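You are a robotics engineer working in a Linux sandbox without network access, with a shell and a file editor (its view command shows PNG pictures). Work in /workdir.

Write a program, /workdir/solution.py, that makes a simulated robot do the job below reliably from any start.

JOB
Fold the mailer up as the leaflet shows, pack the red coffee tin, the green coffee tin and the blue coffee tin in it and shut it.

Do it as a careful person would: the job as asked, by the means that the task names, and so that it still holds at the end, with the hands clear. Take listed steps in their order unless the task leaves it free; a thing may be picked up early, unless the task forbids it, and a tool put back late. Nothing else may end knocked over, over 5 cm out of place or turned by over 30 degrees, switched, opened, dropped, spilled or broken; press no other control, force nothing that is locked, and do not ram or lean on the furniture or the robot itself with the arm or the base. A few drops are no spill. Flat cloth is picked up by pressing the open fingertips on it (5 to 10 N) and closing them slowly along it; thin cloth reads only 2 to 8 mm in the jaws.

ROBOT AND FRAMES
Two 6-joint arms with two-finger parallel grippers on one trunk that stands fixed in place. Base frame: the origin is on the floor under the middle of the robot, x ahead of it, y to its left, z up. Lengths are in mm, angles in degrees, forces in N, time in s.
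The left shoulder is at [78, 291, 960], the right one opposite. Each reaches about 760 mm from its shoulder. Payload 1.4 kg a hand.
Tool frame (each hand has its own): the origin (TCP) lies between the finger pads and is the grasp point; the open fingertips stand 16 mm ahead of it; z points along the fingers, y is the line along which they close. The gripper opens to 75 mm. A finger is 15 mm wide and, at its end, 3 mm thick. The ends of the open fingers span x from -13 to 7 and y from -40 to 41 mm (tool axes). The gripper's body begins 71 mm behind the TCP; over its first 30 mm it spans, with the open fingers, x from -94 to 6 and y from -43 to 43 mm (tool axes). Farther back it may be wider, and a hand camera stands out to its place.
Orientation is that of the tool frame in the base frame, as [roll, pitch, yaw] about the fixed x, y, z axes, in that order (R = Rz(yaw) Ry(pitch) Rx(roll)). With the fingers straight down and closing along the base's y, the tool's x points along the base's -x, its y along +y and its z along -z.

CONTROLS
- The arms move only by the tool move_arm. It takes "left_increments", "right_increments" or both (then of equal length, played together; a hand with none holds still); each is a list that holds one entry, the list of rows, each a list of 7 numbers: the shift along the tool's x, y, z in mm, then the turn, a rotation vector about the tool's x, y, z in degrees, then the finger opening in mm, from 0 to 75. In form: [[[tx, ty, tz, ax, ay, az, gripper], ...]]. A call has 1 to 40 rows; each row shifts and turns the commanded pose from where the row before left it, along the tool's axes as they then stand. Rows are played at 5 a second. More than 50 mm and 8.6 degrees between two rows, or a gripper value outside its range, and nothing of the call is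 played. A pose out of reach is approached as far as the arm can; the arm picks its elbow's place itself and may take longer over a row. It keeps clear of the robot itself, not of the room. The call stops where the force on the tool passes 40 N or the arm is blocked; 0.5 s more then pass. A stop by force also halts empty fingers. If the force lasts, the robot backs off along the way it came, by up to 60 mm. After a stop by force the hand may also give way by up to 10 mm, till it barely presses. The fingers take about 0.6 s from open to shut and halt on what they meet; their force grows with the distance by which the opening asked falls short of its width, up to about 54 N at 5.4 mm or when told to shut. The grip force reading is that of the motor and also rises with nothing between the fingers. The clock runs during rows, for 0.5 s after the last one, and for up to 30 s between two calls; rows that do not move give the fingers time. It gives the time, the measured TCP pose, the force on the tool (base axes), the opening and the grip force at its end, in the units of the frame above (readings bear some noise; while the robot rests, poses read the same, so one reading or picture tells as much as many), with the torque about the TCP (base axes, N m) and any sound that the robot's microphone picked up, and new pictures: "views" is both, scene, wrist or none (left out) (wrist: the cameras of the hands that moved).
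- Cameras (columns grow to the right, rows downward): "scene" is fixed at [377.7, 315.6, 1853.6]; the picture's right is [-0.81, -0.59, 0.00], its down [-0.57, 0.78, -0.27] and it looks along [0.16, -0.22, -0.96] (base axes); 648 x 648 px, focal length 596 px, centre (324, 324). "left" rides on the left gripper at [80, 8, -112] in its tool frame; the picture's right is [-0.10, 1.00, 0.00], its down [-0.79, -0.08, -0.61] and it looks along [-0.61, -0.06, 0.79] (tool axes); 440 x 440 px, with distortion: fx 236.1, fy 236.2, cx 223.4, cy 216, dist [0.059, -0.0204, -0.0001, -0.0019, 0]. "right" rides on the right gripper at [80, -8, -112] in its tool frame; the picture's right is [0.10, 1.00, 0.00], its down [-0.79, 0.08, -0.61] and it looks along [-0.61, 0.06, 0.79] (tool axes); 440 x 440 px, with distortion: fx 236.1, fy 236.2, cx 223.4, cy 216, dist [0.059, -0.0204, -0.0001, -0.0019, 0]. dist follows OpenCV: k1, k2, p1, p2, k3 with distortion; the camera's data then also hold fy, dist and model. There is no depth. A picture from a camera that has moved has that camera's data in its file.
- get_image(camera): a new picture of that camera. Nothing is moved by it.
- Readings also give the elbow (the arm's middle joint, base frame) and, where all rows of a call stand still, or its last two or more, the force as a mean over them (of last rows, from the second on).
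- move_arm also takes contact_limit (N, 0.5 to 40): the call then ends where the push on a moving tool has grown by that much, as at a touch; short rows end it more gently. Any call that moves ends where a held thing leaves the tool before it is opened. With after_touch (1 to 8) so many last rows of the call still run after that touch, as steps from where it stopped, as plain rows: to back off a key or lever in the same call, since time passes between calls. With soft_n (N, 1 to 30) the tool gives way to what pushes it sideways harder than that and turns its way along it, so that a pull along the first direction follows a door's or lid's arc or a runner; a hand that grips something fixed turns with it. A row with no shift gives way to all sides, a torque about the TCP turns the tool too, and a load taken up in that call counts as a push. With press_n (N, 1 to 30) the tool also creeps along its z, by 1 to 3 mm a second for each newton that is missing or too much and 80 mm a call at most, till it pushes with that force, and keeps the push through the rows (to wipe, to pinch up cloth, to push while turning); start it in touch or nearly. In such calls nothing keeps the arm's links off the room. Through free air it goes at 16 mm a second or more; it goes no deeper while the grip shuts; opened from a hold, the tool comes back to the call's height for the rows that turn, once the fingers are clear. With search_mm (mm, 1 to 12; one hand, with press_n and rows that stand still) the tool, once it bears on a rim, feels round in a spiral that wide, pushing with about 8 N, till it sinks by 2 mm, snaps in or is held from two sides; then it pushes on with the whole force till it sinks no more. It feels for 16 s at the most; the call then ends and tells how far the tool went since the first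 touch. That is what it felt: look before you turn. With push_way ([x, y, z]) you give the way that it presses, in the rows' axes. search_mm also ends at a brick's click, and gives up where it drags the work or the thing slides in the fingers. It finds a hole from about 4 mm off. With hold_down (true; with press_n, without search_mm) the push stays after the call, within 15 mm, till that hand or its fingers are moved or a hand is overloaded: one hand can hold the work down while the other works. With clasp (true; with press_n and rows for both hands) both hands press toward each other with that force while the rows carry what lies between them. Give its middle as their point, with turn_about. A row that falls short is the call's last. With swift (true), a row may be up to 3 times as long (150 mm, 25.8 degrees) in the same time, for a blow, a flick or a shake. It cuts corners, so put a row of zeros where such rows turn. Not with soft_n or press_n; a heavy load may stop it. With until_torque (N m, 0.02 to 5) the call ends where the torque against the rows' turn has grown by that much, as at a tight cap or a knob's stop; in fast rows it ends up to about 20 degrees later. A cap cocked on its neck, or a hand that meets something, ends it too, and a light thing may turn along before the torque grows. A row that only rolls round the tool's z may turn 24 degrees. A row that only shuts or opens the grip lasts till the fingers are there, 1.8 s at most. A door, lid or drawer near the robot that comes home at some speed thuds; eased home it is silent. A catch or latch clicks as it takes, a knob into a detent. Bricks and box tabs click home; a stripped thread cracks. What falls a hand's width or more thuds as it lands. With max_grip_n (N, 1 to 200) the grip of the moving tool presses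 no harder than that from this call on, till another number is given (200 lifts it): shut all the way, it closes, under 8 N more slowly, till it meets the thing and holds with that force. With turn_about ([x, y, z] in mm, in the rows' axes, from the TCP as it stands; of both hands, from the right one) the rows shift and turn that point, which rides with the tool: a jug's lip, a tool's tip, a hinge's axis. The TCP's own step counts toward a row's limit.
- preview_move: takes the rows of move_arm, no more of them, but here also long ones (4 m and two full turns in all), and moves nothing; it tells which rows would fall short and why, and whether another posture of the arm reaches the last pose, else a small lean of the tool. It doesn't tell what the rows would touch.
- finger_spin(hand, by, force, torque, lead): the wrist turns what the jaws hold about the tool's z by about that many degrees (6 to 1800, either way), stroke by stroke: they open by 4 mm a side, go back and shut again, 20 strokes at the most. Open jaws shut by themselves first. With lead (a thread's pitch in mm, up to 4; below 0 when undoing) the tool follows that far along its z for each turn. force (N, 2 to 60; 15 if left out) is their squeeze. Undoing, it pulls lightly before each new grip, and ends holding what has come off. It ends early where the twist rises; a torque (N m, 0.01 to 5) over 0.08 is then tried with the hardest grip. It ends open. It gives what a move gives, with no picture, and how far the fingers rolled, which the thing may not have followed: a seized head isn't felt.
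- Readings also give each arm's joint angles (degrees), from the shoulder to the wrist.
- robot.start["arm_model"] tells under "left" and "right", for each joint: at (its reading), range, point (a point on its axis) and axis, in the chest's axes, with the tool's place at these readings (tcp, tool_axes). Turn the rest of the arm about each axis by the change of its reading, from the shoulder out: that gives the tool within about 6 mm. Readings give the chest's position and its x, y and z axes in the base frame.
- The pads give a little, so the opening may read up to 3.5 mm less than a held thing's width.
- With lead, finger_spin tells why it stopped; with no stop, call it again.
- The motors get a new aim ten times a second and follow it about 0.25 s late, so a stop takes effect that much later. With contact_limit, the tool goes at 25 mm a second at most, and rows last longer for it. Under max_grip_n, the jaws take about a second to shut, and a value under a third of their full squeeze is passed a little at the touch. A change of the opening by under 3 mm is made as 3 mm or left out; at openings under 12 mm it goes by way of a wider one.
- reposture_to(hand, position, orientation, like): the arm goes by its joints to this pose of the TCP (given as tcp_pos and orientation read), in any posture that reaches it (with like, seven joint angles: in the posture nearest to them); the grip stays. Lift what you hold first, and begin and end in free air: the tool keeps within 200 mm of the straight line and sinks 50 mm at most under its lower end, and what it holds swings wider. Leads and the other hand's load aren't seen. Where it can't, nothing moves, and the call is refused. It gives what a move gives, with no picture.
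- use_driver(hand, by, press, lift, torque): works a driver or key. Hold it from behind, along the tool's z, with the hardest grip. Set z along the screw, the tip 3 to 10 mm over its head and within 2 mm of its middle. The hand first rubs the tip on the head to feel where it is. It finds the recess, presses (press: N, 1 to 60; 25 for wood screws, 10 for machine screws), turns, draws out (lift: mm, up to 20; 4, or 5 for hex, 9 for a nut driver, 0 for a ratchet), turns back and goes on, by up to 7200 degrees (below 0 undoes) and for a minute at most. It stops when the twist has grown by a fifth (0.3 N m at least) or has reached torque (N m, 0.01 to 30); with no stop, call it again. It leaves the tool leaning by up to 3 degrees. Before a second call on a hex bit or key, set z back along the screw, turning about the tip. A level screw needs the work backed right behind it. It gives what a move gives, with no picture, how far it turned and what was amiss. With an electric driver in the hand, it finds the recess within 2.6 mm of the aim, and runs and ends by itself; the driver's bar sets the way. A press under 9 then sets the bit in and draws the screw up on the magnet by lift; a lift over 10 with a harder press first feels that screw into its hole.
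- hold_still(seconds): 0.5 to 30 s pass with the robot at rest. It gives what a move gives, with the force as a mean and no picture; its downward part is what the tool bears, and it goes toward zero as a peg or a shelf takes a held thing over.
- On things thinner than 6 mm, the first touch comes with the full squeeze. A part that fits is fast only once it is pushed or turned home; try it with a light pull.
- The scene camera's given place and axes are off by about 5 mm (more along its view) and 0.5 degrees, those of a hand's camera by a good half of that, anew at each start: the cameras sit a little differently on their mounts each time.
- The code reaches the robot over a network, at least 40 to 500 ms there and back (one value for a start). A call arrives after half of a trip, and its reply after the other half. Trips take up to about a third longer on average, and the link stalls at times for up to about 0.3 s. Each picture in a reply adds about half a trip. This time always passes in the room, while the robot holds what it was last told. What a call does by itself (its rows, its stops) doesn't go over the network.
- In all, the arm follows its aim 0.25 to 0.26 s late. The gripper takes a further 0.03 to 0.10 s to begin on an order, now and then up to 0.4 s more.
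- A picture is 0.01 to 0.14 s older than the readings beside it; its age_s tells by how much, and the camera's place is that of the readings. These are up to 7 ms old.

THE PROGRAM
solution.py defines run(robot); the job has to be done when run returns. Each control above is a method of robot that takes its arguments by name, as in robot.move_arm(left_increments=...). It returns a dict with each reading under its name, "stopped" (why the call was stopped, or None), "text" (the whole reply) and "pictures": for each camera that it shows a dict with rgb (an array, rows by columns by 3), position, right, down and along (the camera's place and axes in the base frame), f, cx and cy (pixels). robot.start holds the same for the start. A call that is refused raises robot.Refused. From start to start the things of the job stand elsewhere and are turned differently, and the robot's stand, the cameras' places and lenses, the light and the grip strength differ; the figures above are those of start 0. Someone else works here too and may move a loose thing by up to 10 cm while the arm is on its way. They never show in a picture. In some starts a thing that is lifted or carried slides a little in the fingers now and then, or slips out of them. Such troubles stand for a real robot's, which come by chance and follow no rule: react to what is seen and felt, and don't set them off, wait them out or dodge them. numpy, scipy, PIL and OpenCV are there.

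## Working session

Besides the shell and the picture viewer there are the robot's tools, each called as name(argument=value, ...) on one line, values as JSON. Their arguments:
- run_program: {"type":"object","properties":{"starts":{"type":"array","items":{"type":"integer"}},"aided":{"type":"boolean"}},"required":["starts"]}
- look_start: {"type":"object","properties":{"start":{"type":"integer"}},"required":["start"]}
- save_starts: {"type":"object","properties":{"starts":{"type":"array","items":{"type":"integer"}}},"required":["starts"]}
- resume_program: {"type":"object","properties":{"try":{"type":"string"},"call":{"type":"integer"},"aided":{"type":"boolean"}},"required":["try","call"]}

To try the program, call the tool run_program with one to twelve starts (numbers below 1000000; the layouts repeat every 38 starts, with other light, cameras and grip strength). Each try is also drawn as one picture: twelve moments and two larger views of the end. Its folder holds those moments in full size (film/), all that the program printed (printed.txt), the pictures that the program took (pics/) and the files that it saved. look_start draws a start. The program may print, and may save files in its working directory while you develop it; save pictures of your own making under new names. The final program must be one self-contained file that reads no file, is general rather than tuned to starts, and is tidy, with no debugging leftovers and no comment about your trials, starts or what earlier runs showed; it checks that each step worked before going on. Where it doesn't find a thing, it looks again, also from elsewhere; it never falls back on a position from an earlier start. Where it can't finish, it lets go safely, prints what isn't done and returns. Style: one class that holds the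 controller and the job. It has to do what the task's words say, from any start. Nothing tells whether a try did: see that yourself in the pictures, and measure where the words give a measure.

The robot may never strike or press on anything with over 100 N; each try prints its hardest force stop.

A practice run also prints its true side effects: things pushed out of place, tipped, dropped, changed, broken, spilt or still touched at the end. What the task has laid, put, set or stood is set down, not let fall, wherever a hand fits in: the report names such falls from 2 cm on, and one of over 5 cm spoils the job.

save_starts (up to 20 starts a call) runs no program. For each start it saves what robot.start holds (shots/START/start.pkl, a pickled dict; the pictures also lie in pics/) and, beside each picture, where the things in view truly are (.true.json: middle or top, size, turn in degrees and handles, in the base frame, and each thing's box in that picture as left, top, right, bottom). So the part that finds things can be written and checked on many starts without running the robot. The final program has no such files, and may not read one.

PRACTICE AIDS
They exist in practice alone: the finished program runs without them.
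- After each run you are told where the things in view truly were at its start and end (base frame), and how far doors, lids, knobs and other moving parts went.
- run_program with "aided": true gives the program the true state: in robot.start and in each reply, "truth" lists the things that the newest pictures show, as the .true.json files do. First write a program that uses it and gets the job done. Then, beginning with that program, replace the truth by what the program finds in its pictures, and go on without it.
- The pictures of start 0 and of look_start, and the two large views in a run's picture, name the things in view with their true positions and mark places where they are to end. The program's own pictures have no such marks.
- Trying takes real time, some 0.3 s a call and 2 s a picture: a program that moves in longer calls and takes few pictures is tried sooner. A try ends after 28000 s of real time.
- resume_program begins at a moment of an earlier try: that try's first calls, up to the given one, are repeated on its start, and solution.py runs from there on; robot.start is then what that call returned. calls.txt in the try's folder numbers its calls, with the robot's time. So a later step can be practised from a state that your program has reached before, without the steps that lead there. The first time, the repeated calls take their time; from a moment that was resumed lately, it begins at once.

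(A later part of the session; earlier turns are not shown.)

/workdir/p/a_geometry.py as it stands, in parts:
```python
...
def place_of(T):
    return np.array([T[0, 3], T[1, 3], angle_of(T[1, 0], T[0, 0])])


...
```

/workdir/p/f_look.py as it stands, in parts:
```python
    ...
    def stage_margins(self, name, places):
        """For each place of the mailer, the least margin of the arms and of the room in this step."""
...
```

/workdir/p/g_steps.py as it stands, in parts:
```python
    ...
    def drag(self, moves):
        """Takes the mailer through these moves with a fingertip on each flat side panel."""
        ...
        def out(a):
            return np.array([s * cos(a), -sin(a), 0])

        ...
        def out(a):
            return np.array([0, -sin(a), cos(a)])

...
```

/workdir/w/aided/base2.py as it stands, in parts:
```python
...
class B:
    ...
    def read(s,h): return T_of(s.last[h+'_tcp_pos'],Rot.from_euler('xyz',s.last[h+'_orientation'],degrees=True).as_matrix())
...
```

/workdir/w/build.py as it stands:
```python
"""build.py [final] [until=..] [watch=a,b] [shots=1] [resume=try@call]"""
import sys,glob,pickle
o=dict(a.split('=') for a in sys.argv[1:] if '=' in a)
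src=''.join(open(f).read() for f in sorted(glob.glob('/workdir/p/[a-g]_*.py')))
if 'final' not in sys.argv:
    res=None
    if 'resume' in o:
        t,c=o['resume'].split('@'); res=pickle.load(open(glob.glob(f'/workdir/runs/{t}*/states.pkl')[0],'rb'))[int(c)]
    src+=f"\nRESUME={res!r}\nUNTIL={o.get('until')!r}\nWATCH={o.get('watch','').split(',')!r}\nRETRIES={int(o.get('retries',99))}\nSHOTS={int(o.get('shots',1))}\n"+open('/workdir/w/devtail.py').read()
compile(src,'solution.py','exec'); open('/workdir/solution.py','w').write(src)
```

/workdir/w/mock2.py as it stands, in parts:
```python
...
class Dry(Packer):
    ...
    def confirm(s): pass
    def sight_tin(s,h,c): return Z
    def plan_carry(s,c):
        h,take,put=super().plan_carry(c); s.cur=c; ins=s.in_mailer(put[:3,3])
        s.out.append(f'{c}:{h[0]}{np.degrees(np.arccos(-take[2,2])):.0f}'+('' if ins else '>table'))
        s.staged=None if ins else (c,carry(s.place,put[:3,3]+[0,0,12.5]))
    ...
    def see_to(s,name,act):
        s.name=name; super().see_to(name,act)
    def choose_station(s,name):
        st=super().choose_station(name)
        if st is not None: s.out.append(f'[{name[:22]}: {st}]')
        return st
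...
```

```bash
cd /workdir && python3 - <<'E'
s=open('/workdir/w/mock2.py').read()
s=s.replace("    def sight_tin(s,h,c): return Z\n","    def sight_tin(s,h,c): return Z\n    def drag(s,moves):\n        n=s.name; s.name='drag'; super().drag(moves); s.name=n; return moves[-1]\n")
s=s.replace("        s.name=name; super().see_to(name,act)","        s.name=name; super().see_to(name,act)\n        if name in s.stages and (m:=s.margin)<8: s.out.append(f'<{name}:{m:.0f}>')")
s=s.replace("        if st is not None: s.out","        if name in s.stages: s.margin=s.stage_margins(name,place_of(s.place)[None])[0]\n        if st is not None: s.out")
s=s.replace("s.out.append(f'[{name[:22]}: {st}]')","s.out.append(f'[{name[:14]}: {st}]'.replace(' the ',' '))")
open('/workdir/w/mock2.py','w').write(s)
E
(python3 w/mock2.py 0 3 8 16 21 26 27 > w/o1.txt 2>&1 &) ; python3 w/mock2.py 28 30 1 17 36 2 14 > w/o2.txt 2>&1; sleep 15; cat w/o1.txt w/o2.txt | grep -v "^The mailer is"
```

```text
0 calls 329 t 1055 cpu 35 [lift right: [400 200 -75]] [raise fron: [420 220 -80]] [fold left : [380 30 -100]] [square bac: [380 0 -100]] red:r40>table red:r15 green:r25 blue:r35 [fold tuck : [380 60 -80]]
3 calls 322 t 1031 cpu 32 [lift right: [400 200 -75]] [raise fron: [420 230 -80]] [fold left : [440 190 -75]] [square bac: [360 190 -80]] [lock left : [380 80 -90]] red:r20 green:r0 blue:r35
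      lock the left side/r/off:0;
8 calls 327 t 1039 cpu 32 [lift right: [400 200 -75]] [raise fron: [430 200 -80]] [fold left : [450 200 -75]] [square bac: [350 200 -80]] [square fro: [380 90 -100]] red:r20 green:r0 blue:r35 [fold left : [390 70 -90]]
      crease the back wall/r/off:3;
16 calls 322 t 1024 cpu 29 [lift right: [390 190 -65]] [fold right: [420 180 -80]] [square bac: [390 180 -85]] [lock right: [360 110 -90]] red:r20 green:r0 blue:r35 [fold left : [400 50 -90]]
      lift the right inner edge/l/reach:-8;
  tins 2 3
21 calls 331 t 1065 cpu 35 [lift right: [360 200 -60]] [raise fron: [430 220 -85]] [fold left : [440 210 -75]] [square bac: [350 200 -80]] [square fro: [370 200 -80]] [lock left : [370 100 -85]] red:r20 green:r0 blue:r10 [shut lid: [360 60 -70]]
      lift the right inner edge/l/reach:2; crease the back wall/l/reach:-5; fold the left back ear/l/reach:3; lock the left side/r/off:0;
  tins 2 3
26 calls 317 t 1004 cpu 30 [raise fron: [420 220 -80]] [fold left : [410 130 -85]] [square bac: [350 190 -80]] [square fro: [380 70 -90]] red:r20 green:r0 blue:r5
27 calls 324 t 1037 cpu 31 [raise fron: [440 240 -90]] [fold right: [330 130 -95]] [fold right: [410 60 -95]] [square bac: [370 50 -110]] [square fro: [390 50 -95]] red:r35 green:r20 blue:r35 [fold tuck : [380 60 -80]]
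28 calls 318 t 1027 cpu 31 [raise fron: [430 220 -80]] [fold left : [440 200 -75]] [square bac: [350 200 -80]] [square fro: [380 200 -80]] [pack red t: [370 80 -85]] red:r15 green:r30 blue:r5
      lift the right inner edge/l/reach:-8;
  tins 1 3
30 calls 337 t 1088 cpu 39 [lift right: [360 210 -60]] [raise fron: [430 230 -80]] [fold right: [380 240 -75]] [fold left : [440 210 -75]] [square bac: [390 200 -85]] [lock right: [330 220 -70]] [lock left : [370 100 -85]] red:r20 green:r0 blue:r10 [shut lid: [370 60 -80]]
      lift the right inner edge/l/reach:-2; crease the back wall/l/reach:-4; lock the left side/r/off:0;
1 calls 355 t 1137 cpu 40 [lift right: [380 260 -65]] [raise fron: [370 240 -55]] [fold right: [340 330 -55]] [fold right: [340 70 -100]] [fold right: [360 250 -70]] [fold left : [330 280 -70]] [fold left : [370 50 -100]] [lock right: [350 80 -90]] red:r15 green:r30 blue:r40>table blue:r35 [fold left : [380 80 -90]]
      crease the back wall/r/off:0; drag/l/reach:-2;
17 calls 331 t 1072 cpu 33 [lift right: [380 280 -65]] [raise fron: [420 240 -80]] [fold left : [390 270 -80]] [fold left : [360 20 -105]] [square fro: [380 100 -100]] [lock left : [370 80 -90]] red:r35 green:r20 blue:r35 [shut lid: [380 80 -90]]
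  tins 1 3
36 calls 330 t 1052 cpu 32 [raise fron: [430 240 -80]] [fold right: [350 240 -70]] [fold left : [440 210 -75]] [square bac: [360 200 -80]] [lock right: [330 210 -70]] [lock left : [390 70 -90]] red:r20 green:r0 blue:r35
2 calls 323 t 1019 cpu 29 [lift right: [390 220 -65]] [fold right: [330 150 -90]] [fold right: [400 80 -90]] [square bac: [390 0 -100]] red:r25 green:r20 blue:r35 [fold tuck : [380 60 -80]]
      crease the back wall/r/off:3;
14 calls 316 t 981 cpu 25 [lift right: [420 110 -80]] [square bac: [380 80 -90]] red:r20 green:r20 blue:r40>table blue:r35
```

```bash
cd /workdir && python3 w/build.py retries=8 watch=crease_top,roll_side,push_wing_back,hold_front,shut_lid,fold_wing,fold_tuck,lift_edge && cat w/sum.py
```

```text
"""sum.py run [starts] : one paragraph per try"""
import sys,glob,re,os
for f in sorted(glob.glob(f'/workdir/runs/{sys.argv[1]}_start*/log.txt'),key=lambda f:int(re.search(r'start(\d+)',f).group(1))):
    st=re.search(r'start(\d+)',f).group(1)
    if sys.argv[2:] and st not in sys.argv[2:]: continue
    out=[]; n=0; seen=set(); name=None; extra=[]
    def flush():
        if name and extra: out.append(f'{name}@{n0}'+' '.join(extra))
    for l in open(f):
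        m=re.match(r'[# ] ?(\d+) ',l)
        if m: n=int(m.group(1))
        if l.startswith('=='):
            flush(); name=re.sub(r'\b(the|fold|wall|edge|tin|side)\b ?','',l[3:].strip()).strip(); n0=n; extra=['*'] if name in seen else []; seen.add(name)
        elif 'station' in l: extra.append('>'+l.split('station')[1].strip().replace(' ',','))
        elif '!! check' in l: extra.append('!'+re.sub(r'stopped in row |the force on the tool passed its limit at |\(the read.*|; the comm.*|the | hand','',l.split('check:')[1].strip()))
        elif l.startswith(('Stopped','The mailer','Trace')): flush(); name=None; out.append(l.strip()[:45].upper())
    print(st,':','; '.join(out),f'({n})')
```

run_program(starts=[39,40,41,47,52,55,59,64,65,66,68,74], aided=true)

```text
start 39: the program ran to its end; ended at 1668 s after 617 calls; force stops 0; side effects: none; picture: runs/063_start39/film.png
truly, at the start (base frame, mm): mailer middle [361.0, 254.0, 741.0], turned -89.0 degrees; coffee tin middle [510.0, -53.0, 768.0], turned 45.0 degrees; mailer inside top [365.0, 254.0, 743.0], turned -89.0 degrees; coffee tin middle [587.0, -109.0, 768.0], turned 54.0 degrees; coffee tin middle [664.0, -164.0, 768.0], turned 63.0 degrees; mailer right front ear middle [266.0, 118.0, 741.0], turned to -0.0 degrees (shut 90.0, open 0.0); mailer front wall middle [263.0, 253.0, 741.0], turned to 0.0 degrees (shut 90.0, open 0.0); mailer right outer wall middle [363.0, 114.0, 741.0], turned to 0.0 degrees (shut 90.0, open 0.0); mailer right wall top middle [363.0, 79.0, 741.0], turned to 0.0 degrees (shut 90.0, open 0.0); mailer right inner wall middle [364.0, 45.0, 741.0], turned to 0.0 degrees (shut 90.0, open 0.0); mailer right back ear middle [459.0, 121.0, 741.0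], turned to 0.0 degrees (shut 90.0, open 0.0); mailer back wall middle [459.0, 256.0, 741.0], turned to -0.0 degrees (shut 90.0, open 0.0); mailer left front ear middle [262.0, 388.0, 741.0], turned to -0.0 degrees (shut 90.0, open 0.0); mailer left outer wall middle [358.0, 394.0, 741.0], turned to 0.0 degrees (shut 90.0, open 0.0); mailer left wall top middle [358.0, 429.0, 741.0], turned to 0.0 degrees (shut 90.0, open 0.0); mailer left back ear middle [455.0, 390.0, 741.0], turned to 0.0 degrees (shut 90.0, open 0.0)
truly, at the end (base frame, mm): mailer middle [353.0, 67.0, 741.0], turned -102.0 degrees; coffee tin middle [345.0, 126.0, 761.0], turned 89.0 degrees; mailer inside top [357.0, 67.0, 743.0], turned -102.0 degrees; coffee tin middle [324.0, 21.0, 761.0], turned 107.0 degrees; coffee tin middle [378.0, -194.0, 767.0], turned 112.0 degrees
truly, parts that move: mailer right front ear turns from 90 (shut) to 0 (open) degrees: -0 at the start, -78.9 to 163.8 on the way, 89.6 at the end; mailer front wall turns from 90 (shut) to 0 (open) degrees: 0 at the start, 0 to 161.5 on the way, 89 at the end; mailer right outer wall turns from 90 (shut) to 0 (open) degrees: 0 at the start, -0.1 to 90 on the way, 89.6 at the end; mailer right wall top turns from 90 (shut) to 0 (open) degrees: 0 at the start, -4 to 97.2 on the way, 80.1 at the end; mailer right inner wall turns from 90 (shut) to 0 (open) degrees: 0 at the start, -0.1 to 110 on the way, 99.1 at the end; mailer right back ear turns from 90 (shut) to 0 (open) degrees: 0 at the start, -69.8 to 0 on the way, -69.8 at the end; mailer back wall turns from 90 (shut) to 0 (open) degrees: -0 at the start, -0 to 159.3 on the way, 87.8 at the end; mailer left front ear turns from 90 (shut) to 0 (open) degrees: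 -0 at the start, -78.9 to 162.7 on the way, 89.6 at the end

start 40: the program ran to its end; ended at 1598 s after 527 calls; force stops 0; side effects: none; picture: runs/063_start40/film.png
truly, at the start (base frame, mm): mailer middle [349.0, 216.0, 741.0], turned -109.0 degrees; coffee tin middle [559.0, -70.0, 768.0], turned 0.0 degrees; mailer inside top [353.0, 215.0, 743.0], turned -109.0 degrees; coffee tin middle [574.0, -164.0, 768.0], turned 9.0 degrees; coffee tin middle [589.0, -258.0, 768.0], turned 18.0 degrees; mailer front wall middle [257.0, 248.0, 741.0], turned to 0.0 degrees (shut 90.0, open 0.0); mailer back wall middle [442.0, 184.0, 741.0], turned to -0.0 degrees (shut 90.0, open 0.0); mailer right outer wall middle [303.0, 84.0, 741.0], turned to 0.0 degrees (shut 90.0, open 0.0); mailer right front ear middle [213.0, 120.0, 741.0], turned to -0.0 degrees (shut 90.0, open 0.0); mailer right back ear middle [396.0, 57.0, 741.0], turned to 0.0 degrees (shut 90.0, open 0.0); mailer left outer wall middle [395.0, 348.0, 741.0], turned to 0.0 degrees (shut 90.0, open 0.0); mailer right wall top middle [292.0, 51.0, 741.0], turned to 0.0 degrees (shut 90.0, open 0.0); mailer left front ear middle [302.0, 375.0, 741.0], turned to -0.0 degrees (shut 90.0, open 0.0); mailer left back ear middle [485.0, 312.0, 741.0], turned to 0.0 degrees (shut 90.0, open 0.0); mailer right inner wall middle [281.0, 18.0, 741.0], turned to 0.0 degrees (shut 90.0, open 0.0); mailer left wall top middle [406.0, 381.0, 741.0], turned to 0.0 degrees (shut 90.0, open 0.0)
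truly, at the end (base frame, mm): mailer middle [380.0, 10.0, 741.0], turned -88.0 degrees; mailer inside top [384.0, 10.0, 743.0], turned -88.0 degrees
truly, parts that move: mailer front wall turns from 90 (shut) to 0 (open) degrees: 0 at the start, 0 to 161.5 on the way, 89.2 at the end; mailer back wall turns from 90 (shut) to 0 (open) degrees: -0 at the start, -0.2 to 160.8 on the way, 91.2 at the end; mailer right outer wall turns from 90 (shut) to 0 (open) degrees: 0 at the start, -0.1 to 90.8 on the way, 89.6 at the end; mailer right front ear turns from 90 (shut) to 0 (open) degrees: -0 at the start, -78.8 to 163.2 on the way, 89.6 at the end; mailer right back ear turns from 90 (shut) to 0 (open) degrees: 0 at the start, -71.1 to 170.9 on the way, 89.6 at the end; mailer left outer wall turns from 90 (shut) to 0 (open) degrees: 0 at the start, -0.1 to 90.3 on the way, 89.6 at the end; mailer right wall top turns from 90 (shut) to 0 (open) degrees: 0 at the start, -5.8 to 98.5 on the way, 80.3 at the end; mailer left front ear turns from 90 (shut) to 0 (open) degrees: -0 at the start, -78.8 to 163.6 on the way, 89.6 at the end
The mailer is folded, packed and shut.

start 41: the program ran to its end; ended at 1363 s after 505 calls; force stops 0; side effects: none; picture: runs/063_start41/film.png
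truly, at the start (base frame, mm): mailer middle [435.0, 203.0, 741.0], turned -103.0 degrees; coffee tin middle [570.0, -126.0, 768.0], turned -87.0 degrees; mailer inside top [439.0, 203.0, 743.0], turned -103.0 degrees; coffee tin middle [477.0, -145.0, 768.0], turned -78.0 degrees; coffee tin middle [384.0, -165.0, 768.0], turned -69.0 degrees; mailer right front ear middle [311.0, 93.0, 741.0], turned to -0.0 degrees (shut 90.0, open 0.0); mailer front wall middle [340.0, 225.0, 741.0], turned to 0.0 degrees (shut 90.0, open 0.0); mailer right outer wall middle [404.0, 67.0, 741.0], turned to 0.0 degrees (shut 90.0, open 0.0); mailer right wall top middle [396.0, 33.0, 741.0], turned to 0.0 degrees (shut 90.0, open 0.0); mailer right inner wall middle [389.0, -1.0, 741.0], turned to 0.0 degrees (shut 90.0, open 0.0); mailer left front ear middle [370.0, 356.0, 741.0], turned to -0.0 degrees (shut 90.0, open 0.0); mailer right back ear middle [499.0, 51.0, 741.0], turned to 0.0 degrees (shut 90.0, open 0.0); mailer back wall middle [531.0, 182.0, 741.0], turned to -0.0 degrees (shut 90.0, open 0.0); mailer left outer wall middle [466.0, 340.0, 741.0], turned to 0.0 degrees (shut 90.0, open 0.0); mailer left wall top middle [474.0, 374.0, 741.0], turned to 0.0 degrees (shut 90.0, open 0.0); mailer left back ear middle [559.0, 314.0, 741.0], turned to 0.0 degrees (shut 90.0, open 0.0)
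truly, at the end (base frame, mm): mailer middle [383.0, 77.0, 741.0], turned -90.0 degrees; coffee tin middle [370.0, 132.0, 761.0], turned -21.0 degrees; mailer inside top [387.0, 77.0, 743.0], turned -90.0 degrees; coffee tin middle [359.0, -292.0, 758.0], turned 90.0 degrees; coffee tin middle [384.0, -165.0, 768.0], turned -69.0 degrees; mailer left lid wing middle [454.0, 197.0, 871.0], turned to -3.3 degrees (shut 90.0, open 0.0); mailer left wall top middle [383.0, 182.0, 805.0], turned to 80.5 degrees (shut 90.0, open 0.0); mailer left outer wall middle [383.0, 185.0, 773.0], turned to 89.6 degrees (shut 90.0, open 0.0)
truly, parts that move: mailer right front ear turns from 90 (shut) to 0 (open) degrees: -0 at the start, -78.9 to 159.2 on the way, 89.6 at the end; mailer front wall turns from 90 (shut) to 0 (open) degrees: 0 at the start, 0 to 161.6 on the way, 89.2 at the end; mailer right outer wall turns from 90 (shut) to 0 (open) degrees: 0 at the start, -0.1 to 90.4 on the way, 89.6 at the end; mailer right wall top turns from 90 (shut) to 0 (open) degrees: 0 at the start, -3.4 to 98.7 on the way, 80.5 at the end; mailer right inner wall turns from 90 (shut) to 0 (open) degrees: 0 at the start, 0 to 109.7 on the way, 98.7 at the end; mailer left front ear turns from 90 (shut) to 0 (open) degrees: -0 at the start, -78.9 to 162.1 on the way, 84.7 at the end; mailer right back ear turns from 90 (shut) to 0 (open) degrees: 0 at the start, -59.3 to 170.7 on the way, 89.6 at the end; mailer back wall turns from 90 (shut) to 0 (open) degrees: -0 at the start, -0 to 158.5 on the way, 89.2 at the end
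Stopped: could not pack the green tin. Not done: pack the green tin, pack the blue tin, fo

start 47: the program ran to its end; ended at 1329 s after 485 calls; force stops 0; side effects: none; picture: runs/063_start47/film.png
truly, at the start (base frame, mm): mailer middle [425.0, 66.0, 741.0], turned -107.0 degrees; coffee tin middle [693.0, -273.0, 768.0], turned -113.0 degrees; mailer inside top [429.0, 65.0, 743.0], turned -107.0 degrees; coffee tin middle [601.0, -249.0, 768.0], turned -104.0 degrees; coffee tin middle [509.0, -226.0, 768.0], turned -95.0 degrees; mailer right front ear middle [292.0, -34.0, 741.0], turned to -0.0 degrees (shut 90.0, open 0.0); mailer front wall middle [331.0, 95.0, 741.0], turned to 0.0 degrees (shut 90.0, open 0.0); mailer right inner wall middle [363.0, -134.0, 741.0], turned to 0.0 degrees (shut 90.0, open 0.0); mailer right outer wall middle [383.0, -68.0, 741.0], turned to 0.0 degrees (shut 90.0, open 0.0); mailer right wall top middle [373.0, -101.0, 741.0], turned to 0.0 degrees (shut 90.0, open 0.0); mailer left front ear middle [372.0, 223.0, 741.0], turned to -0.0 degrees (shut 90.0, open 0.0); mailer right back ear middle [477.0, -91.0, 741.0], turned to 0.0 degrees (shut 90.0, open 0.0); mailer left outer wall middle [466.0, 200.0, 741.0], turned to 0.0 degrees (shut 90.0, open 0.0); mailer back wall middle [519.0, 37.0, 741.0], turned to -0.0 degrees (shut 90.0, open 0.0); mailer left wall top middle [476.0, 233.0, 741.0], turned to 0.0 degrees (shut 90.0, open 0.0); sample board middle [601.0, -249.0, 745.0], turned -104.0 degrees
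truly, at the end (base frame, mm): mailer middle [376.0, 117.0, 741.0], turned -80.0 degrees; coffee tin middle [354.0, 172.0, 761.0], turned -22.0 degrees; mailer inside top [380.0, 118.0, 743.0], turned -80.0 degrees; coffee tin middle [403.0, -179.0, 758.0], turned 5.0 degrees; coffee tin middle [509.0, -226.0, 768.0], turned -95.0 degrees; mailer left lid wing middle [426.0, 248.0, 871.0], turned to -3.0 degrees (shut 90.0, open 0.0); mailer left wall top middle [358.0, 220.0, 805.0], turned to 80.4 degrees (shut 90.0, open 0.0); mailer left front ear middle [321.0, 214.0, 772.0], turned to 89.6 degrees (shut 90.0, open 0.0); mailer left outer wall middle [357.0, 224.0, 773.0], turned to 89.6 degrees (shut 90.0, open 0.0); mailer left inner wall middle [358.0, 217.0, 775.0], turned to 98.9 degrees (shut 90.0, open 0.0); mailer left back ear middle [394.0, 227.0, 772.0], turned to 89.6 degrees (shut 90.0, open 0.0); mailer tuck flap middle [449.0, 130.0, 962.0], turned to 0.6 degrees (shut 90.0, open 0.0)
truly, parts that move: mailer right front ear turns from 90 (shut) to 0 (open) degrees: -0 at the start, -78.8 to 159.9 on the way, 89.6 at the end; mailer front wall turns from 90 (shut) to 0 (open) degrees: 0 at the start, 0 to 161.5 on the way, 88.9 at the end; mailer right inner wall turns from 90 (shut) to 0 (open) degrees: 0 at the start, 0 to 110.8 on the way, 99.1 at the end; mailer right outer wall turns from 90 (shut) to 0 (open) degrees: 0 at the start, 0 to 90.4 on the way, 89.6 at the end; mailer right wall top turns from 90 (shut) to 0 (open) degrees: 0 at the start, -0.5 to 95.3 on the way, 80.1 at the end; mailer left front ear turns from 90 (shut) to 0 (open) degrees: -0 at the start, -78.8 to 166.2 on the way, 89.6 at the end; mailer right back ear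 turns from 90 (shut) to 0 (open) degrees: 0 at the start, -58.5 to 172 on the way, 89.6 at the end; mailer left outer wall turns from 90 (shut) to 0 (open) degrees: 0 at the start, -0.1 to 90.4 on the way, 89.6 at the end
Stopped: could not pack the green tin. Not done: pack the green tin, pack the blue tin, fo

start 52: the program ran to its end; ended at 1389 s after 513 calls; force stops 0; side effects: none; picture: runs/063_start52/film.png
truly, at the start (base frame, mm): mailer middle [353.0, 66.0, 741.0], turned -102.0 degrees; coffee tin middle [488.0, -280.0, 768.0], turned 64.0 degrees; mailer inside top [357.0, 65.0, 743.0], turned -102.0 degrees; coffee tin middle [579.0, -307.0, 768.0], turned 73.0 degrees; coffee tin middle [670.0, -334.0, 768.0], turned 82.0 degrees; mailer right inner wall middle [310.0, -139.0, 741.0], turned to 0.0 degrees (shut 90.0, open 0.0); mailer front wall middle [258.0, 86.0, 741.0], turned to 0.0 degrees (shut 90.0, open 0.0); mailer right wall top middle [317.0, -106.0, 741.0], turned to 0.0 degrees (shut 90.0, open 0.0); mailer right back ear middle [420.0, -86.0, 741.0], turned to 0.0 degrees (shut 90.0, open 0.0); mailer right front ear middle [231.0, -46.0, 741.0], turned to -0.0 degrees (shut 90.0, open 0.0); mailer right outer wall middle [324.0, -71.0, 741.0], turned to 0.0 degrees (shut 90.0, open 0.0); sample board middle [579.0, -307.0, 745.0], turned 73.0 degrees; mailer left front ear middle [286.0, 217.0, 741.0], turned to -0.0 degrees (shut 90.0, open 0.0); mailer right lid wing middle [520.0, -93.0, 741.0], turned to 0.0 degrees (shut 90.0, open 0.0); mailer left outer wall middle [382.0, 202.0, 741.0], turned to 0.0 degrees (shut 90.0, open 0.0); mailer back wall middle [449.0, 45.0, 741.0], turned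 to -0.0 degrees (shut 90.0, open 0.0)
truly, at the end (base frame, mm): mailer middle [376.0, 48.0, 741.0], turned -80.0 degrees; coffee tin middle [352.0, 97.0, 761.0], turned 155.0 degrees; mailer inside top [380.0, 48.0, 743.0], turned -80.0 degrees
truly, parts that move: mailer right inner wall turns from 90 (shut) to 0 (open) degrees: 0 at the start, 0 to 105.6 on the way, 97.9 at the end; mailer front wall turns from 90 (shut) to 0 (open) degrees: 0 at the start, 0 to 161.5 on the way, 89.2 at the end; mailer right wall top turns from 90 (shut) to 0 (open) degrees: 0 at the start, -1.5 to 98.4 on the way, 81.4 at the end; mailer right back ear turns from 90 (shut) to 0 (open) degrees: 0 at the start, -59.7 to 170.6 on the way, 89.6 at the end; mailer right front ear turns from 90 (shut) to 0 (open) degrees: -0 at the start, -78.9 to 161.4 on the way, 89.6 at the end; mailer right outer wall turns from 90 (shut) to 0 (open) degrees: 0 at the start, -0.1 to 90.4 on the way, 89.6 at the end; mailer left front ear turns from 90 (shut) to 0 (open) degrees: -0 at the start, -78.9 to 165.5 on the way, 84.8 at the end; mailer right lid wing turns from 90 (shut) to 0 (open) degrees: 0 at the start, 0 to 172 on the way, 90.7 at the end
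The mailer is folded, packed and shut.

start 55: the program ran to its end; ended at 1710 s after 568 calls; force stops 0; side effects: none; picture: runs/063_start55/film.png
truly, at the start (base frame, mm): mailer middle [396.0, 258.0, 741.0], turned -135.0 degrees; coffee tin middle [676.0, -160.0, 768.0], turned -123.0 degrees; mailer inside top [398.0, 255.0, 743.0], turned -135.0 degrees; coffee tin middle [589.0, -120.0, 768.0], turned -114.0 degrees; coffee tin middle [503.0, -81.0, 768.0], turned -105.0 degrees; mailer right outer wall middle [296.0, 159.0, 741.0], turned to 0.0 degrees (shut 90.0, open 0.0); mailer right wall top middle [271.0, 135.0, 741.0], turned to 0.0 degrees (shut 90.0, open 0.0); mailer right inner wall middle [247.0, 110.0, 741.0], turned to 0.0 degrees (shut 90.0, open 0.0); mailer right front ear middle [232.0, 231.0, 741.0], turned to -0.0 degrees (shut 90.0, open 0.0); mailer right back ear middle [368.0, 94.0, 741.0], turned to 0.0 degrees (shut 90.0, open 0.0); mailer front wall middle [327.0, 327.0, 741.0], turned to 0.0 degrees (shut 90.0, open 0.0); mailer back wall middle [465.0, 188.0, 741.0], turned to -0.0 degrees (shut 90.0, open 0.0); mailer right lid wing middle [448.0, 34.0, 741.0], turned to 0.0 degrees (shut 90.0, open 0.0); mailer lid middle [533.0, 120.0, 741.0], turned to 0.0 degrees (shut 90.0, open 0.0); mailer left outer wall middle [495.0, 356.0, 741.0], turned to 0.0 degrees (shut 90.0, open 0.0); mailer left front ear middle [423.0, 421.0, 741.0], turned to -0.0 degrees (shut 90.0, open 0.0)
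truly, at the end (base frame, mm): mailer middle [374.0, 85.0, 741.0], turned -89.0 degrees; mailer inside top [378.0, 85.0, 743.0], turned -89.0 degrees; coffee tin middle [362.0, 27.0, 761.0], turned -50.0 degrees; coffee tin middle [384.0, 84.0, 761.0], turned -56.0 degrees
truly, parts that move: mailer right outer wall turns from 90 (shut) to 0 (open) degrees: 0 at the start, 0 to 90.4 on the way, 89.6 at the end; mailer right wall top turns from 90 (shut) to 0 (open) degrees: 0 at the start, -5.1 to 98.9 on the way, 80.7 at the end; mailer right inner wall turns from 90 (shut) to 0 (open) degrees: 0 at the start, 0 to 109.5 on the way, 98.6 at the end; mailer right front ear turns from 90 (shut) to 0 (open) degrees: -0 at the start, -78.8 to 161.3 on the way, 89.6 at the end; mailer right back ear turns from 90 (shut) to 0 (open) degrees: 0 at the start, -70.3 to 172 on the way, 89.6 at the end; mailer front wall turns from 90 (shut) to 0 (open) degrees: 0 at the start, 0 to 161.5 on the way, 89.2 at the end; mailer back wall turns from 90 (shut) to 0 (open) degrees: -0 at the start, -0 to 160.9 on the way, 91.2 at the end; mailer right lid wing turns from 90 (shut) to 0 (open) degrees: 0 at the start, -1.2 to 172 on the way, 92.2 at the end
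The mailer is folded, packed and shut.

start 59: the program ran to its end; ended at 1554 s after 558 calls; force stops 0; side effects: none; picture: runs/063_start59/film.png
truly, at the start (base frame, mm): mailer middle [375.0, 208.0, 741.0], turned -80.0 degrees; coffee tin middle [471.0, -110.0, 768.0], turned -83.0 degrees; mailer inside top [379.0, 209.0, 743.0], turned -80.0 degrees; coffee tin middle [380.0, -137.0, 768.0], turned -74.0 degrees; coffee tin middle [289.0, -163.0, 768.0], turned -65.0 degrees; sample board middle [380.0, -137.0, 745.0], turned -74.0 degrees; mailer front wall middle [279.0, 192.0, 741.0], turned to 0.0 degrees (shut 90.0, open 0.0); mailer right outer wall middle [399.0, 70.0, 741.0], turned to 0.0 degrees (shut 90.0, open 0.0); mailer right front ear middle [303.0, 59.0, 741.0], turned to -0.0 degrees (shut 90.0, open 0.0); mailer back wall middle [472.0, 225.0, 741.0], turned to -0.0 degrees (shut 90.0, open 0.0); mailer right inner wall middle [411.0, 2.0, 741.0], turned to 0.0 degrees (shut 90.0, open 0.0); mailer left outer wall middle [352.0, 346.0, 741.0], turned to 0.0 degrees (shut 90.0, open 0.0); mailer left front ear middle [257.0, 325.0, 741.0], turned to -0.0 degrees (shut 90.0, open 0.0); mailer right wall top middle [405.0, 36.0, 741.0], turned to 0.0 degrees (shut 90.0, open 0.0); mailer right back ear middle [493.0, 92.0, 741.0], turned to 0.0 degrees (shut 90.0, open 0.0); mailer left wall top middle [346.0, 381.0, 741.0], turned to 0.0 degrees (shut 90.0, open 0.0)
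truly, at the end (base frame, mm): mailer middle [349.0, 105.0, 741.0], turned -87.0 degrees; coffee tin middle [333.0, 160.0, 761.0], turned -20.0 degrees; mailer inside top [353.0, 105.0, 743.0], turned -87.0 degrees; coffee tin middle [377.0, -253.0, 758.0], turned -140.0 degrees; coffee tin middle [289.0, -163.0, 768.0], turned -65.0 degrees; mailer left lid wing middle [413.0, 229.0, 871.0], turned to -3.3 degrees (shut 90.0, open 0.0); mailer left wall top middle [344.0, 210.0, 805.0], turned to 79.9 degrees (shut 90.0, open 0.0); mailer left front ear middle [307.0, 208.0, 772.0], turned to 89.6 degrees (shut 90.0, open 0.0); mailer left outer wall middle [344.0, 213.0, 773.0], turned to 89.6 degrees (shut 90.0, open 0.0); mailer left inner wall middle [344.0, 206.0, 775.0], turned to 99.4 degrees (shut 90.0, open 0.0); mailer left back ear middle [381.0, 212.0, 772.0], turned to 89.6 degrees (shut 90.0, open 0.0); mailer tuck flap middle [420.0, 108.0, 962.0], turned to 0.1 degrees (shut 90.0, open 0.0)
truly, parts that move: mailer front wall turns from 90 (shut) to 0 (open) degrees: 0 at the start, 0 to 161.5 on the way, 89.7 at the end; mailer right outer wall turns from 90 (shut) to 0 (open) degrees: 0 at the start, -0.1 to 90.4 on the way, 89.6 at the end; mailer right front ear turns from 90 (shut) to 0 (open) degrees: -0 at the start, -78.7 to 162.3 on the way, 89.6 at the end; mailer back wall turns from 90 (shut) to 0 (open) degrees: -0 at the start, -0.1 to 161 on the way, 89.2 at the end; mailer right inner wall turns from 90 (shut) to 0 (open) degrees: 0 at the start, -0.4 to 109.3 on the way, 98.4 at the end; mailer left outer wall turns from 90 (shut) to 0 (open) degrees: 0 at the start, -0.1 to 90.4 on the way, 89.6 at the end; mailer left front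 ear turns from 90 (shut) to 0 (open) degrees: -0 at the start, -78.7 to 165.2 on the way, 89.6 at the end; mailer right wall top turns from 90 (shut) to 0 (open) degrees: 0 at the start, -2.7 to 97.6 on the way, 80.9 at the end

start 64: the program ran to its end; ended at 1818 s after 669 calls; force stops 0; side effects: none; picture: runs/063_start64/film.png
truly, at the start (base frame, mm): mailer middle [347.0, 191.0, 741.0], turned -77.0 degrees; coffee tin middle [570.0, -127.0, 768.0], turned -27.0 degrees; mailer inside top [351.0, 192.0, 743.0], turned -77.0 degrees; coffee tin middle [541.0, -217.0, 768.0], turned -18.0 degrees; coffee tin middle [512.0, -307.0, 768.0], turned -9.0 degrees; mailer front wall middle [252.0, 170.0, 741.0], turned to 0.0 degrees (shut 90.0, open 0.0); mailer back wall middle [443.0, 213.0, 741.0], turned to -0.0 degrees (shut 90.0, open 0.0); mailer right outer wall middle [378.0, 55.0, 741.0], turned to 0.0 degrees (shut 90.0, open 0.0); mailer right front ear middle [282.0, 39.0, 741.0], turned to -0.0 degrees (shut 90.0, open 0.0); mailer right back ear middle [471.0, 81.0, 741.0], turned to 0.0 degrees (shut 90.0, open 0.0); mailer right wall top middle [386.0, 21.0, 741.0], turned to 0.0 degrees (shut 90.0, open 0.0); mailer left outer wall middle [316.0, 328.0, 741.0], turned to 0.0 degrees (shut 90.0, open 0.0); mailer left front ear middle [223.0, 302.0, 741.0], turned to -0.0 degrees (shut 90.0, open 0.0); mailer left back ear middle [411.0, 344.0, 741.0], turned to 0.0 degrees (shut 90.0, open 0.0); mailer right inner wall middle [393.0, -13.0, 741.0], turned to 0.0 degrees (shut 90.0, open 0.0); mailer left wall top middle [308.0, 362.0, 741.0], turned to 0.0 degrees (shut 90.0, open 0.0)
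truly, at the end (base frame, mm): mailer middle [398.0, 58.0, 741.0], turned -77.0 degrees; mailer inside top [402.0, 59.0, 743.0], turned -77.0 degrees; coffee tin middle [386.0, -207.0, 758.0], turned -47.0 degrees; coffee tin middle [512.0, -307.0, 768.0], turned -9.0 degrees; mailer left lid wing middle [440.0, 191.0, 871.0], turned to -2.9 degrees (shut 90.0, open 0.0); mailer left wall top middle [375.0, 161.0, 805.0], turned to 79.9 degrees (shut 90.0, open 0.0); mailer left front ear middle [339.0, 153.0, 772.0], turned to 89.6 degrees (shut 90.0, open 0.0); mailer left outer wall middle [374.0, 164.0, 773.0], turned to 89.6 degrees (shut 90.0, open 0.0); mailer left inner wall middle [376.0, 157.0, 775.0], turned to 99.3 degrees (shut 90.0, open 0.0)
truly, parts that move: mailer front wall turns from 90 (shut) to 0 (open) degrees: 0 at the start, 0 to 161.2 on the way, 89.7 at the end; mailer back wall turns from 90 (shut) to 0 (open) degrees: -0 at the start, -0 to 159.8 on the way, 89.4 at the end; mailer right outer wall turns from 90 (shut) to 0 (open) degrees: 0 at the start, -0.1 to 90.4 on the way, 89.6 at the end; mailer right front ear turns from 90 (shut) to 0 (open) degrees: -0 at the start, -77.9 to 162.2 on the way, 89.6 at the end; mailer right back ear turns from 90 (shut) to 0 (open) degrees: 0 at the start, -63.5 to 167.4 on the way, 89.6 at the end; mailer right wall top turns from 90 (shut) to 0 (open) degrees: 0 at the start, -2.2 to 97.8 on the way, 80.5 at the end; mailer left outer wall turns from 90 (shut) to 0 (open) degrees: 0 at the start, 0 to 90.4 on the way, 89.6 at the end; mailer left front ear turns from 90 (shut) to 0 (open) degrees: -0 at the start, -77.9 to 160.7 on the way, 89.6 at the end

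start 65: the program ran to its end; ended at 1546 s after 538 calls; force stops 0; side effects: none; picture: runs/063_start65/film.png
truly, at the start (base frame, mm): mailer middle [344.0, 232.0, 741.0], turned -76.0 degrees; coffee tin middle [584.0, -7.0, 768.0], turned -21.0 degrees; mailer inside top [348.0, 233.0, 743.0], turned -76.0 degrees; coffee tin middle [565.0, -100.0, 768.0], turned -12.0 degrees; coffee tin middle [546.0, -193.0, 768.0], turned -3.0 degrees; mailer right outer wall middle [377.0, 96.0, 741.0], turned to 0.0 degrees (shut 90.0, open 0.0); mailer front wall middle [249.0, 209.0, 741.0], turned to 0.0 degrees (shut 90.0, open 0.0); mailer back wall middle [439.0, 256.0, 741.0], turned to -0.0 degrees (shut 90.0, open 0.0); mailer right front ear middle [282.0, 79.0, 741.0], turned to -0.0 degrees (shut 90.0, open 0.0); mailer right wall top middle [385.0, 63.0, 741.0], turned to 0.0 degrees (shut 90.0, open 0.0); mailer right back ear middle [470.0, 124.0, 741.0], turned to 0.0 degrees (shut 90.0, open 0.0); mailer right inner wall middle [393.0, 29.0, 741.0], turned to 0.0 degrees (shut 90.0, open 0.0); mailer left outer wall middle [311.0, 369.0, 741.0], turned to 0.0 degrees (shut 90.0, open 0.0); mailer left front ear middle [218.0, 341.0, 741.0], turned to -0.0 degrees (shut 90.0, open 0.0); mailer left back ear middle [406.0, 386.0, 741.0], turned to 0.0 degrees (shut 90.0, open 0.0); mailer lid middle [533.0, 278.0, 741.0], turned to 0.0 degrees (shut 90.0, open 0.0)
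truly, at the end (base frame, mm): mailer middle [385.0, 29.0, 741.0], turned -86.0 degrees; coffee tin middle [366.0, 92.0, 761.0], turned 25.0 degrees; mailer inside top [389.0, 29.0, 743.0], turned -86.0 degrees; coffee tin middle [369.0, -30.0, 761.0], turned 39.0 degrees; coffee tin middle [388.0, 36.0, 761.0], turned 64.0 degrees
truly, parts that move: mailer right outer wall turns from 90 (shut) to 0 (open) degrees: 0 at the start, -0.1 to 90.4 on the way, 89.6 at the end; mailer front wall turns from 90 (shut) to 0 (open) degrees: 0 at the start, 0 to 160.9 on the way, 89.2 at the end; mailer back wall turns from 90 (shut) to 0 (open) degrees: -0 at the start, -0 to 160.7 on the way, 91.2 at the end; mailer right front ear turns from 90 (shut) to 0 (open) degrees: -0 at the start, -77 to 165 on the way, 89.6 at the end; mailer right wall top turns from 90 (shut) to 0 (open) degrees: 0 at the start, -3.1 to 98.4 on the way, 80.5 at the end; mailer right back ear turns from 90 (shut) to 0 (open) degrees: 0 at the start, -70.2 to 169.8 on the way, 89.6 at the end; mailer right inner wall turns from 90 (shut) to 0 (open) degrees: 0 at the start, 0 to 105.9 on the way, 98.8 at the end; mailer left outer wall turns from 90 (shut) to 0 (open) degrees: 0 at the start, -0.1 to 90.4 on the way, 89.6 at the end
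The mailer is folded, packed and shut.

start 66: the program ran to its end; ended at 1459 s after 519 calls; force stops 0; side effects: none; picture: runs/063_start66/film.png
truly, at the start (base frame, mm): mailer middle [367.0, 221.0, 741.0], turned -63.0 degrees; coffee tin middle [527.0, -117.0, 768.0], turned -94.0 degrees; mailer inside top [371.0, 222.0, 743.0], turned -63.0 degrees; coffee tin middle [432.0, -126.0, 768.0], turned -85.0 degrees; coffee tin middle [338.0, -136.0, 768.0], turned -76.0 degrees; mailer back wall middle [455.0, 265.0, 741.0], turned to -0.0 degrees (shut 90.0, open 0.0); mailer front wall middle [280.0, 176.0, 741.0], turned to 0.0 degrees (shut 90.0, open 0.0); mailer left outer wall middle [304.0, 345.0, 741.0], turned to 0.0 degrees (shut 90.0, open 0.0); mailer left back ear middle [393.0, 385.0, 741.0], turned to 0.0 degrees (shut 90.0, open 0.0); mailer right outer wall middle [430.0, 96.0, 741.0], turned to 0.0 degrees (shut 90.0, open 0.0); mailer left wall top middle [288.0, 377.0, 741.0], turned to 0.0 degrees (shut 90.0, open 0.0); mailer right back ear middle [514.0, 144.0, 741.0], turned to 0.0 degrees (shut 90.0, open 0.0); mailer left front ear middle [220.0, 297.0, 741.0], turned to -0.0 degrees (shut 90.0, open 0.0); mailer lid middle [541.0, 308.0, 741.0], turned to 0.0 degrees (shut 90.0, open 0.0); mailer right wall top middle [446.0, 65.0, 741.0], turned to 0.0 degrees (shut 90.0, open 0.0); mailer right front ear middle [342.0, 57.0, 741.0], turned to -0.0 degrees (shut 90.0, open 0.0)
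truly, at the end (base frame, mm): mailer middle [376.0, 97.0, 741.0], turned -85.0 degrees; coffee tin middle [358.0, 151.0, 761.0], turned -25.0 degrees; mailer inside top [380.0, 98.0, 743.0], turned -85.0 degrees; coffee tin middle [368.0, 39.0, 761.0], turned -27.0 degrees; coffee tin middle [369.0, -270.0, 758.0], turned 60.0 degrees; mailer left lid wing middle [437.0, 224.0, 871.0], turned to -3.2 degrees (shut 90.0, open 0.0); mailer left wall top middle [367.0, 202.0, 805.0], turned to 80.3 degrees (shut 90.0, open 0.0); mailer left front ear middle [330.0, 199.0, 772.0], turned to 89.6 degrees (shut 90.0, open 0.0); mailer left outer wall middle [367.0, 206.0, 773.0], turned to 89.6 degrees (shut 90.0, open 0.0); mailer left inner wall middle [368.0, 198.0, 775.0], turned to 98.9 degrees (shut 90.0, open 0.0); mailer left back ear middle [404.0, 205.0, 772.0], turned to 89.6 degrees (shut 90.0, open 0.0); mailer tuck flap middle [449.0, 104.0, 962.0], turned to 0.1 degrees (shut 90.0, open 0.0)
truly, parts that move: mailer back wall turns from 90 (shut) to 0 (open) degrees: -0 at the start, -0 to 160.9 on the way, 89.2 at the end; mailer front wall turns from 90 (shut) to 0 (open) degrees: 0 at the start, 0 to 161.6 on the way, 89.2 at the end; mailer left outer wall turns from 90 (shut) to 0 (open) degrees: 0 at the start, -0.1 to 90.4 on the way, 89.6 at the end; mailer left back ear turns from 90 (shut) to 0 (open) degrees: 0 at the start, -69.6 to 172 on the way, 89.6 at the end; mailer right outer wall turns from 90 (shut) to 0 (open) degrees: 0 at the start, -0.1 to 90 on the way, 89.6 at the end; mailer left wall top turns from 90 (shut) to 0 (open) degrees: 0 at the start, -0.6 to 98.3 on the way, 80.3 at the end; mailer right back ear turns from 90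 (shut) to 0 (open) degrees: 0 at the start, -72.3 to 170.3 on the way, 89.6 at the end; mailer left front ear turns from 90 (shut) to 0 (open) degrees: -0 at the start, -78.9 to 161 on the way, 89.6 at the end

start 68: the program ran to its end; ended at 356 s after 146 calls; force stops 0; side effects: none; picture: runs/063_start68/film.png
truly, at the start (base frame, mm): mailer middle [293.0, 209.0, 741.0], turned -76.0 degrees; coffee tin middle [567.0, -94.0, 768.0], turned -88.0 degrees; mailer inside top [297.0, 210.0, 743.0], turned -76.0 degrees; coffee tin middle [474.0, -112.0, 768.0], turned -79.0 degrees; coffee tin middle [381.0, -130.0, 768.0], turned -70.0 degrees; mailer back wall middle [389.0, 233.0, 741.0], turned to -0.0 degrees (shut 90.0, open 0.0); mailer front wall middle [198.0, 186.0, 741.0], turned to 0.0 degrees (shut 90.0, open 0.0); mailer left outer wall middle [260.0, 345.0, 741.0], turned to 0.0 degrees (shut 90.0, open 0.0); mailer left back ear middle [355.0, 363.0, 741.0], turned to 0.0 degrees (shut 90.0, open 0.0); mailer right outer wall middle [326.0, 73.0, 741.0], turned to 0.0 degrees (shut 90.0, open 0.0); mailer right back ear middle [419.0, 101.0, 741.0], turned to 0.0 degrees (shut 90.0, open 0.0); mailer lid middle [482.0, 256.0, 741.0], turned to 0.0 degrees (shut 90.0, open 0.0); mailer left wall top middle [252.0, 379.0, 741.0], turned to 0.0 degrees (shut 90.0, open 0.0); mailer left front ear middle [167.0, 317.0, 741.0], turned to -0.0 degrees (shut 90.0, open 0.0); mailer right wall top middle [335.0, 39.0, 741.0], turned to 0.0 degrees (shut 90.0, open 0.0); mailer right front ear middle [231.0, 55.0, 741.0], turned to -0.0 degrees (shut 90.0, open 0.0)
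truly, at the end (base frame, mm): mailer middle [322.0, 213.0, 742.0], turned -76.0 degrees; coffee tin middle [567.0, -94.0, 768.0], turned -88.0 degrees; mailer inside top [326.0, 214.0, 743.0], turned -76.0 degrees; coffee tin middle [474.0, -112.0, 768.0], turned -79.0 degrees; coffee tin middle [381.0, -130.0, 768.0], turned -70.0 degrees; mailer left inner wall middle [272.0, 416.0, 742.0], turned to -0.0 degrees (shut 90.0, open 0.0); mailer left wall top middle [281.0, 383.0, 742.0], turned to 0.2 degrees (shut 90.0, open 0.0); mailer left outer wall middle [289.0, 349.0, 742.0], turned to 0.0 degrees (shut 90.0, open 0.0); mailer left front ear middle [196.0, 321.0, 744.0], turned to 0.0 degrees (shut 90.0, open 0.0); mailer left back ear middle [384.0, 367.0, 742.0], turned to 0.0 degrees (shut 90.0, open 0.0); mailer front wall middle [227.0, 190.0, 744.0], turned to 3.9 degrees (shut 90.0, open 0.0); mailer left lid wing middle [484.0, 376.0, 742.0], turned to 0.0 degrees (shut 90.0, open 0.0); mailer back wall middle [417.0, 236.0, 742.0], turned to -0.0 degrees (shut 90.0, open 0.0)
truly, parts that move: mailer back wall turns from 90 (shut) to 0 (open) degrees: -0 at the start, -0 to -0 on the way, -0 at the end; mailer front wall turns from 90 (shut) to 0 (open) degrees: 0 at the start, 0 to 4 on the way, 3.9 at the end; mailer left outer wall turns from 90 (shut) to 0 (open) degrees: 0 at the start, 0 to 0 on the way, 0 at the end; mailer left back ear turns from 90 (shut) to 0 (open) degrees: 0 at the start, 0 to 0 on the way, 0 at the end; mailer right outer wall turns from 90 (shut) to 0 (open) degrees: 0 at the start, -0.1 to 0.1 on the way, 0.1 at the end; mailer right back ear turns from 90 (shut) to 0 (open) degrees: 0 at the start, 0 to 0 on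 the way, 0 at the end; mailer lid turns from 90 (shut) to 0 (open) degrees: 0 at the start, 0 to 0 on the way, 0 at the end; mailer left wall top turns from 90 (shut) to 0 (open) degrees: 0 at the start, 0 to 0.2 on the way, 0.2 at the end
Stopped: could not lift the front edge. Not done: lift the front edge, lift the left inner

start 74: the program ran to its end; ended at 324 s after 138 calls; force stops 0; side effects: none; picture: runs/063_start74/film.png
truly, at the start (base frame, mm): mailer middle [347.0, 272.0, 741.0], turned -70.0 degrees; coffee tin middle [427.0, -169.0, 768.0], turned 112.0 degrees; mailer inside top [351.0, 273.0, 743.0], turned -70.0 degrees; coffee tin middle [509.0, -120.0, 768.0], turned 121.0 degrees; coffee tin middle [590.0, -72.0, 768.0], turned 130.0 degrees; mailer right outer wall middle [396.0, 140.0, 741.0], turned to 0.0 degrees (shut 90.0, open 0.0); mailer right wall top middle [408.0, 108.0, 741.0], turned to 0.0 degrees (shut 90.0, open 0.0); mailer right back ear middle [485.0, 179.0, 741.0], turned to 0.0 degrees (shut 90.0, open 0.0); mailer right front ear middle [303.0, 112.0, 741.0], turned to -0.0 degrees (shut 90.0, open 0.0); mailer back wall middle [439.0, 306.0, 741.0], turned to -0.0 degrees (shut 90.0, open 0.0); mailer front wall middle [255.0, 238.0, 741.0], turned to 0.0 degrees (shut 90.0, open 0.0); mailer right inner wall middle [420.0, 75.0, 741.0], turned to 0.0 degrees (shut 90.0, open 0.0); mailer right lid wing middle [573.0, 226.0, 741.0], turned to 0.0 degrees (shut 90.0, open 0.0); mailer lid middle [530.0, 339.0, 741.0], turned to 0.0 degrees (shut 90.0, open 0.0); mailer left outer wall middle [299.0, 403.0, 741.0], turned to 0.0 degrees (shut 90.0, open 0.0); mailer left back ear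 middle [391.0, 432.0, 741.0], turned to 0.0 degrees (shut 90.0, open 0.0)
truly, at the end (base frame, mm): mailer middle [330.0, 279.0, 742.0], turned -70.0 degrees; coffee tin middle [427.0, -169.0, 768.0], turned 112.0 degrees; mailer inside top [334.0, 281.0, 743.0], turned -70.0 degrees; coffee tin middle [509.0, -120.0, 768.0], turned 121.0 degrees; coffee tin middle [590.0, -72.0, 768.0], turned 130.0 degrees; mailer left inner wall middle [257.0, 475.0, 742.0], turned to 0.0 degrees (shut 90.0, open 0.0); mailer left wall top middle [269.0, 443.0, 742.0], turned to 0.0 degrees (shut 90.0, open 0.0); mailer left front ear middle [192.0, 372.0, 744.0], turned to 0.0 degrees (shut 90.0, open 0.0); mailer left outer wall middle [281.0, 410.0, 742.0], turned to 0.0 degrees (shut 90.0, open 0.0); mailer left back ear middle [373.0, 439.0, 742.0], turned to 0.0 degrees (shut 90.0, open 0.0); mailer front wall middle [238.0, 245.0, 744.0], turned to 4.4 degrees (shut 90.0, open 0.0)
truly, parts that move: mailer right outer wall turns from 90 (shut) to 0 (open) degrees: 0 at the start, -0.1 to 0.1 on the way, 0.1 at the end; mailer right wall top turns from 90 (shut) to 0 (open) degrees: 0 at the start, -0.5 to 11.6 on the way, -0.4 at the end; mailer right back ear turns from 90 (shut) to 0 (open) degrees: 0 at the start, 0 to 0 on the way, 0 at the end; mailer right front ear turns from 90 (shut) to 0 (open) degrees: -0 at the start, -0 to -0 on the way, 0 at the end; mailer back wall turns from 90 (shut) to 0 (open) degrees: -0 at the start, -0 to -0 on the way, -0 at the end; mailer front wall turns from 90 (shut) to 0 (open) degrees: 0 at the start, 0 to 4.4 on the way, 4.4 at the end; mailer right inner wall turns from 90 (shut) to 0 (open) degrees: 0 at the start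, 0 to 30.9 on the way, 11 at the end; mailer right lid wing turns from 90 (shut) to 0 (open) degrees: 0 at the start, 0 to 0 on the way, 0 at the end
Stopped: could not lift the front edge. Not done: lift the front edge, lift the left inner
```

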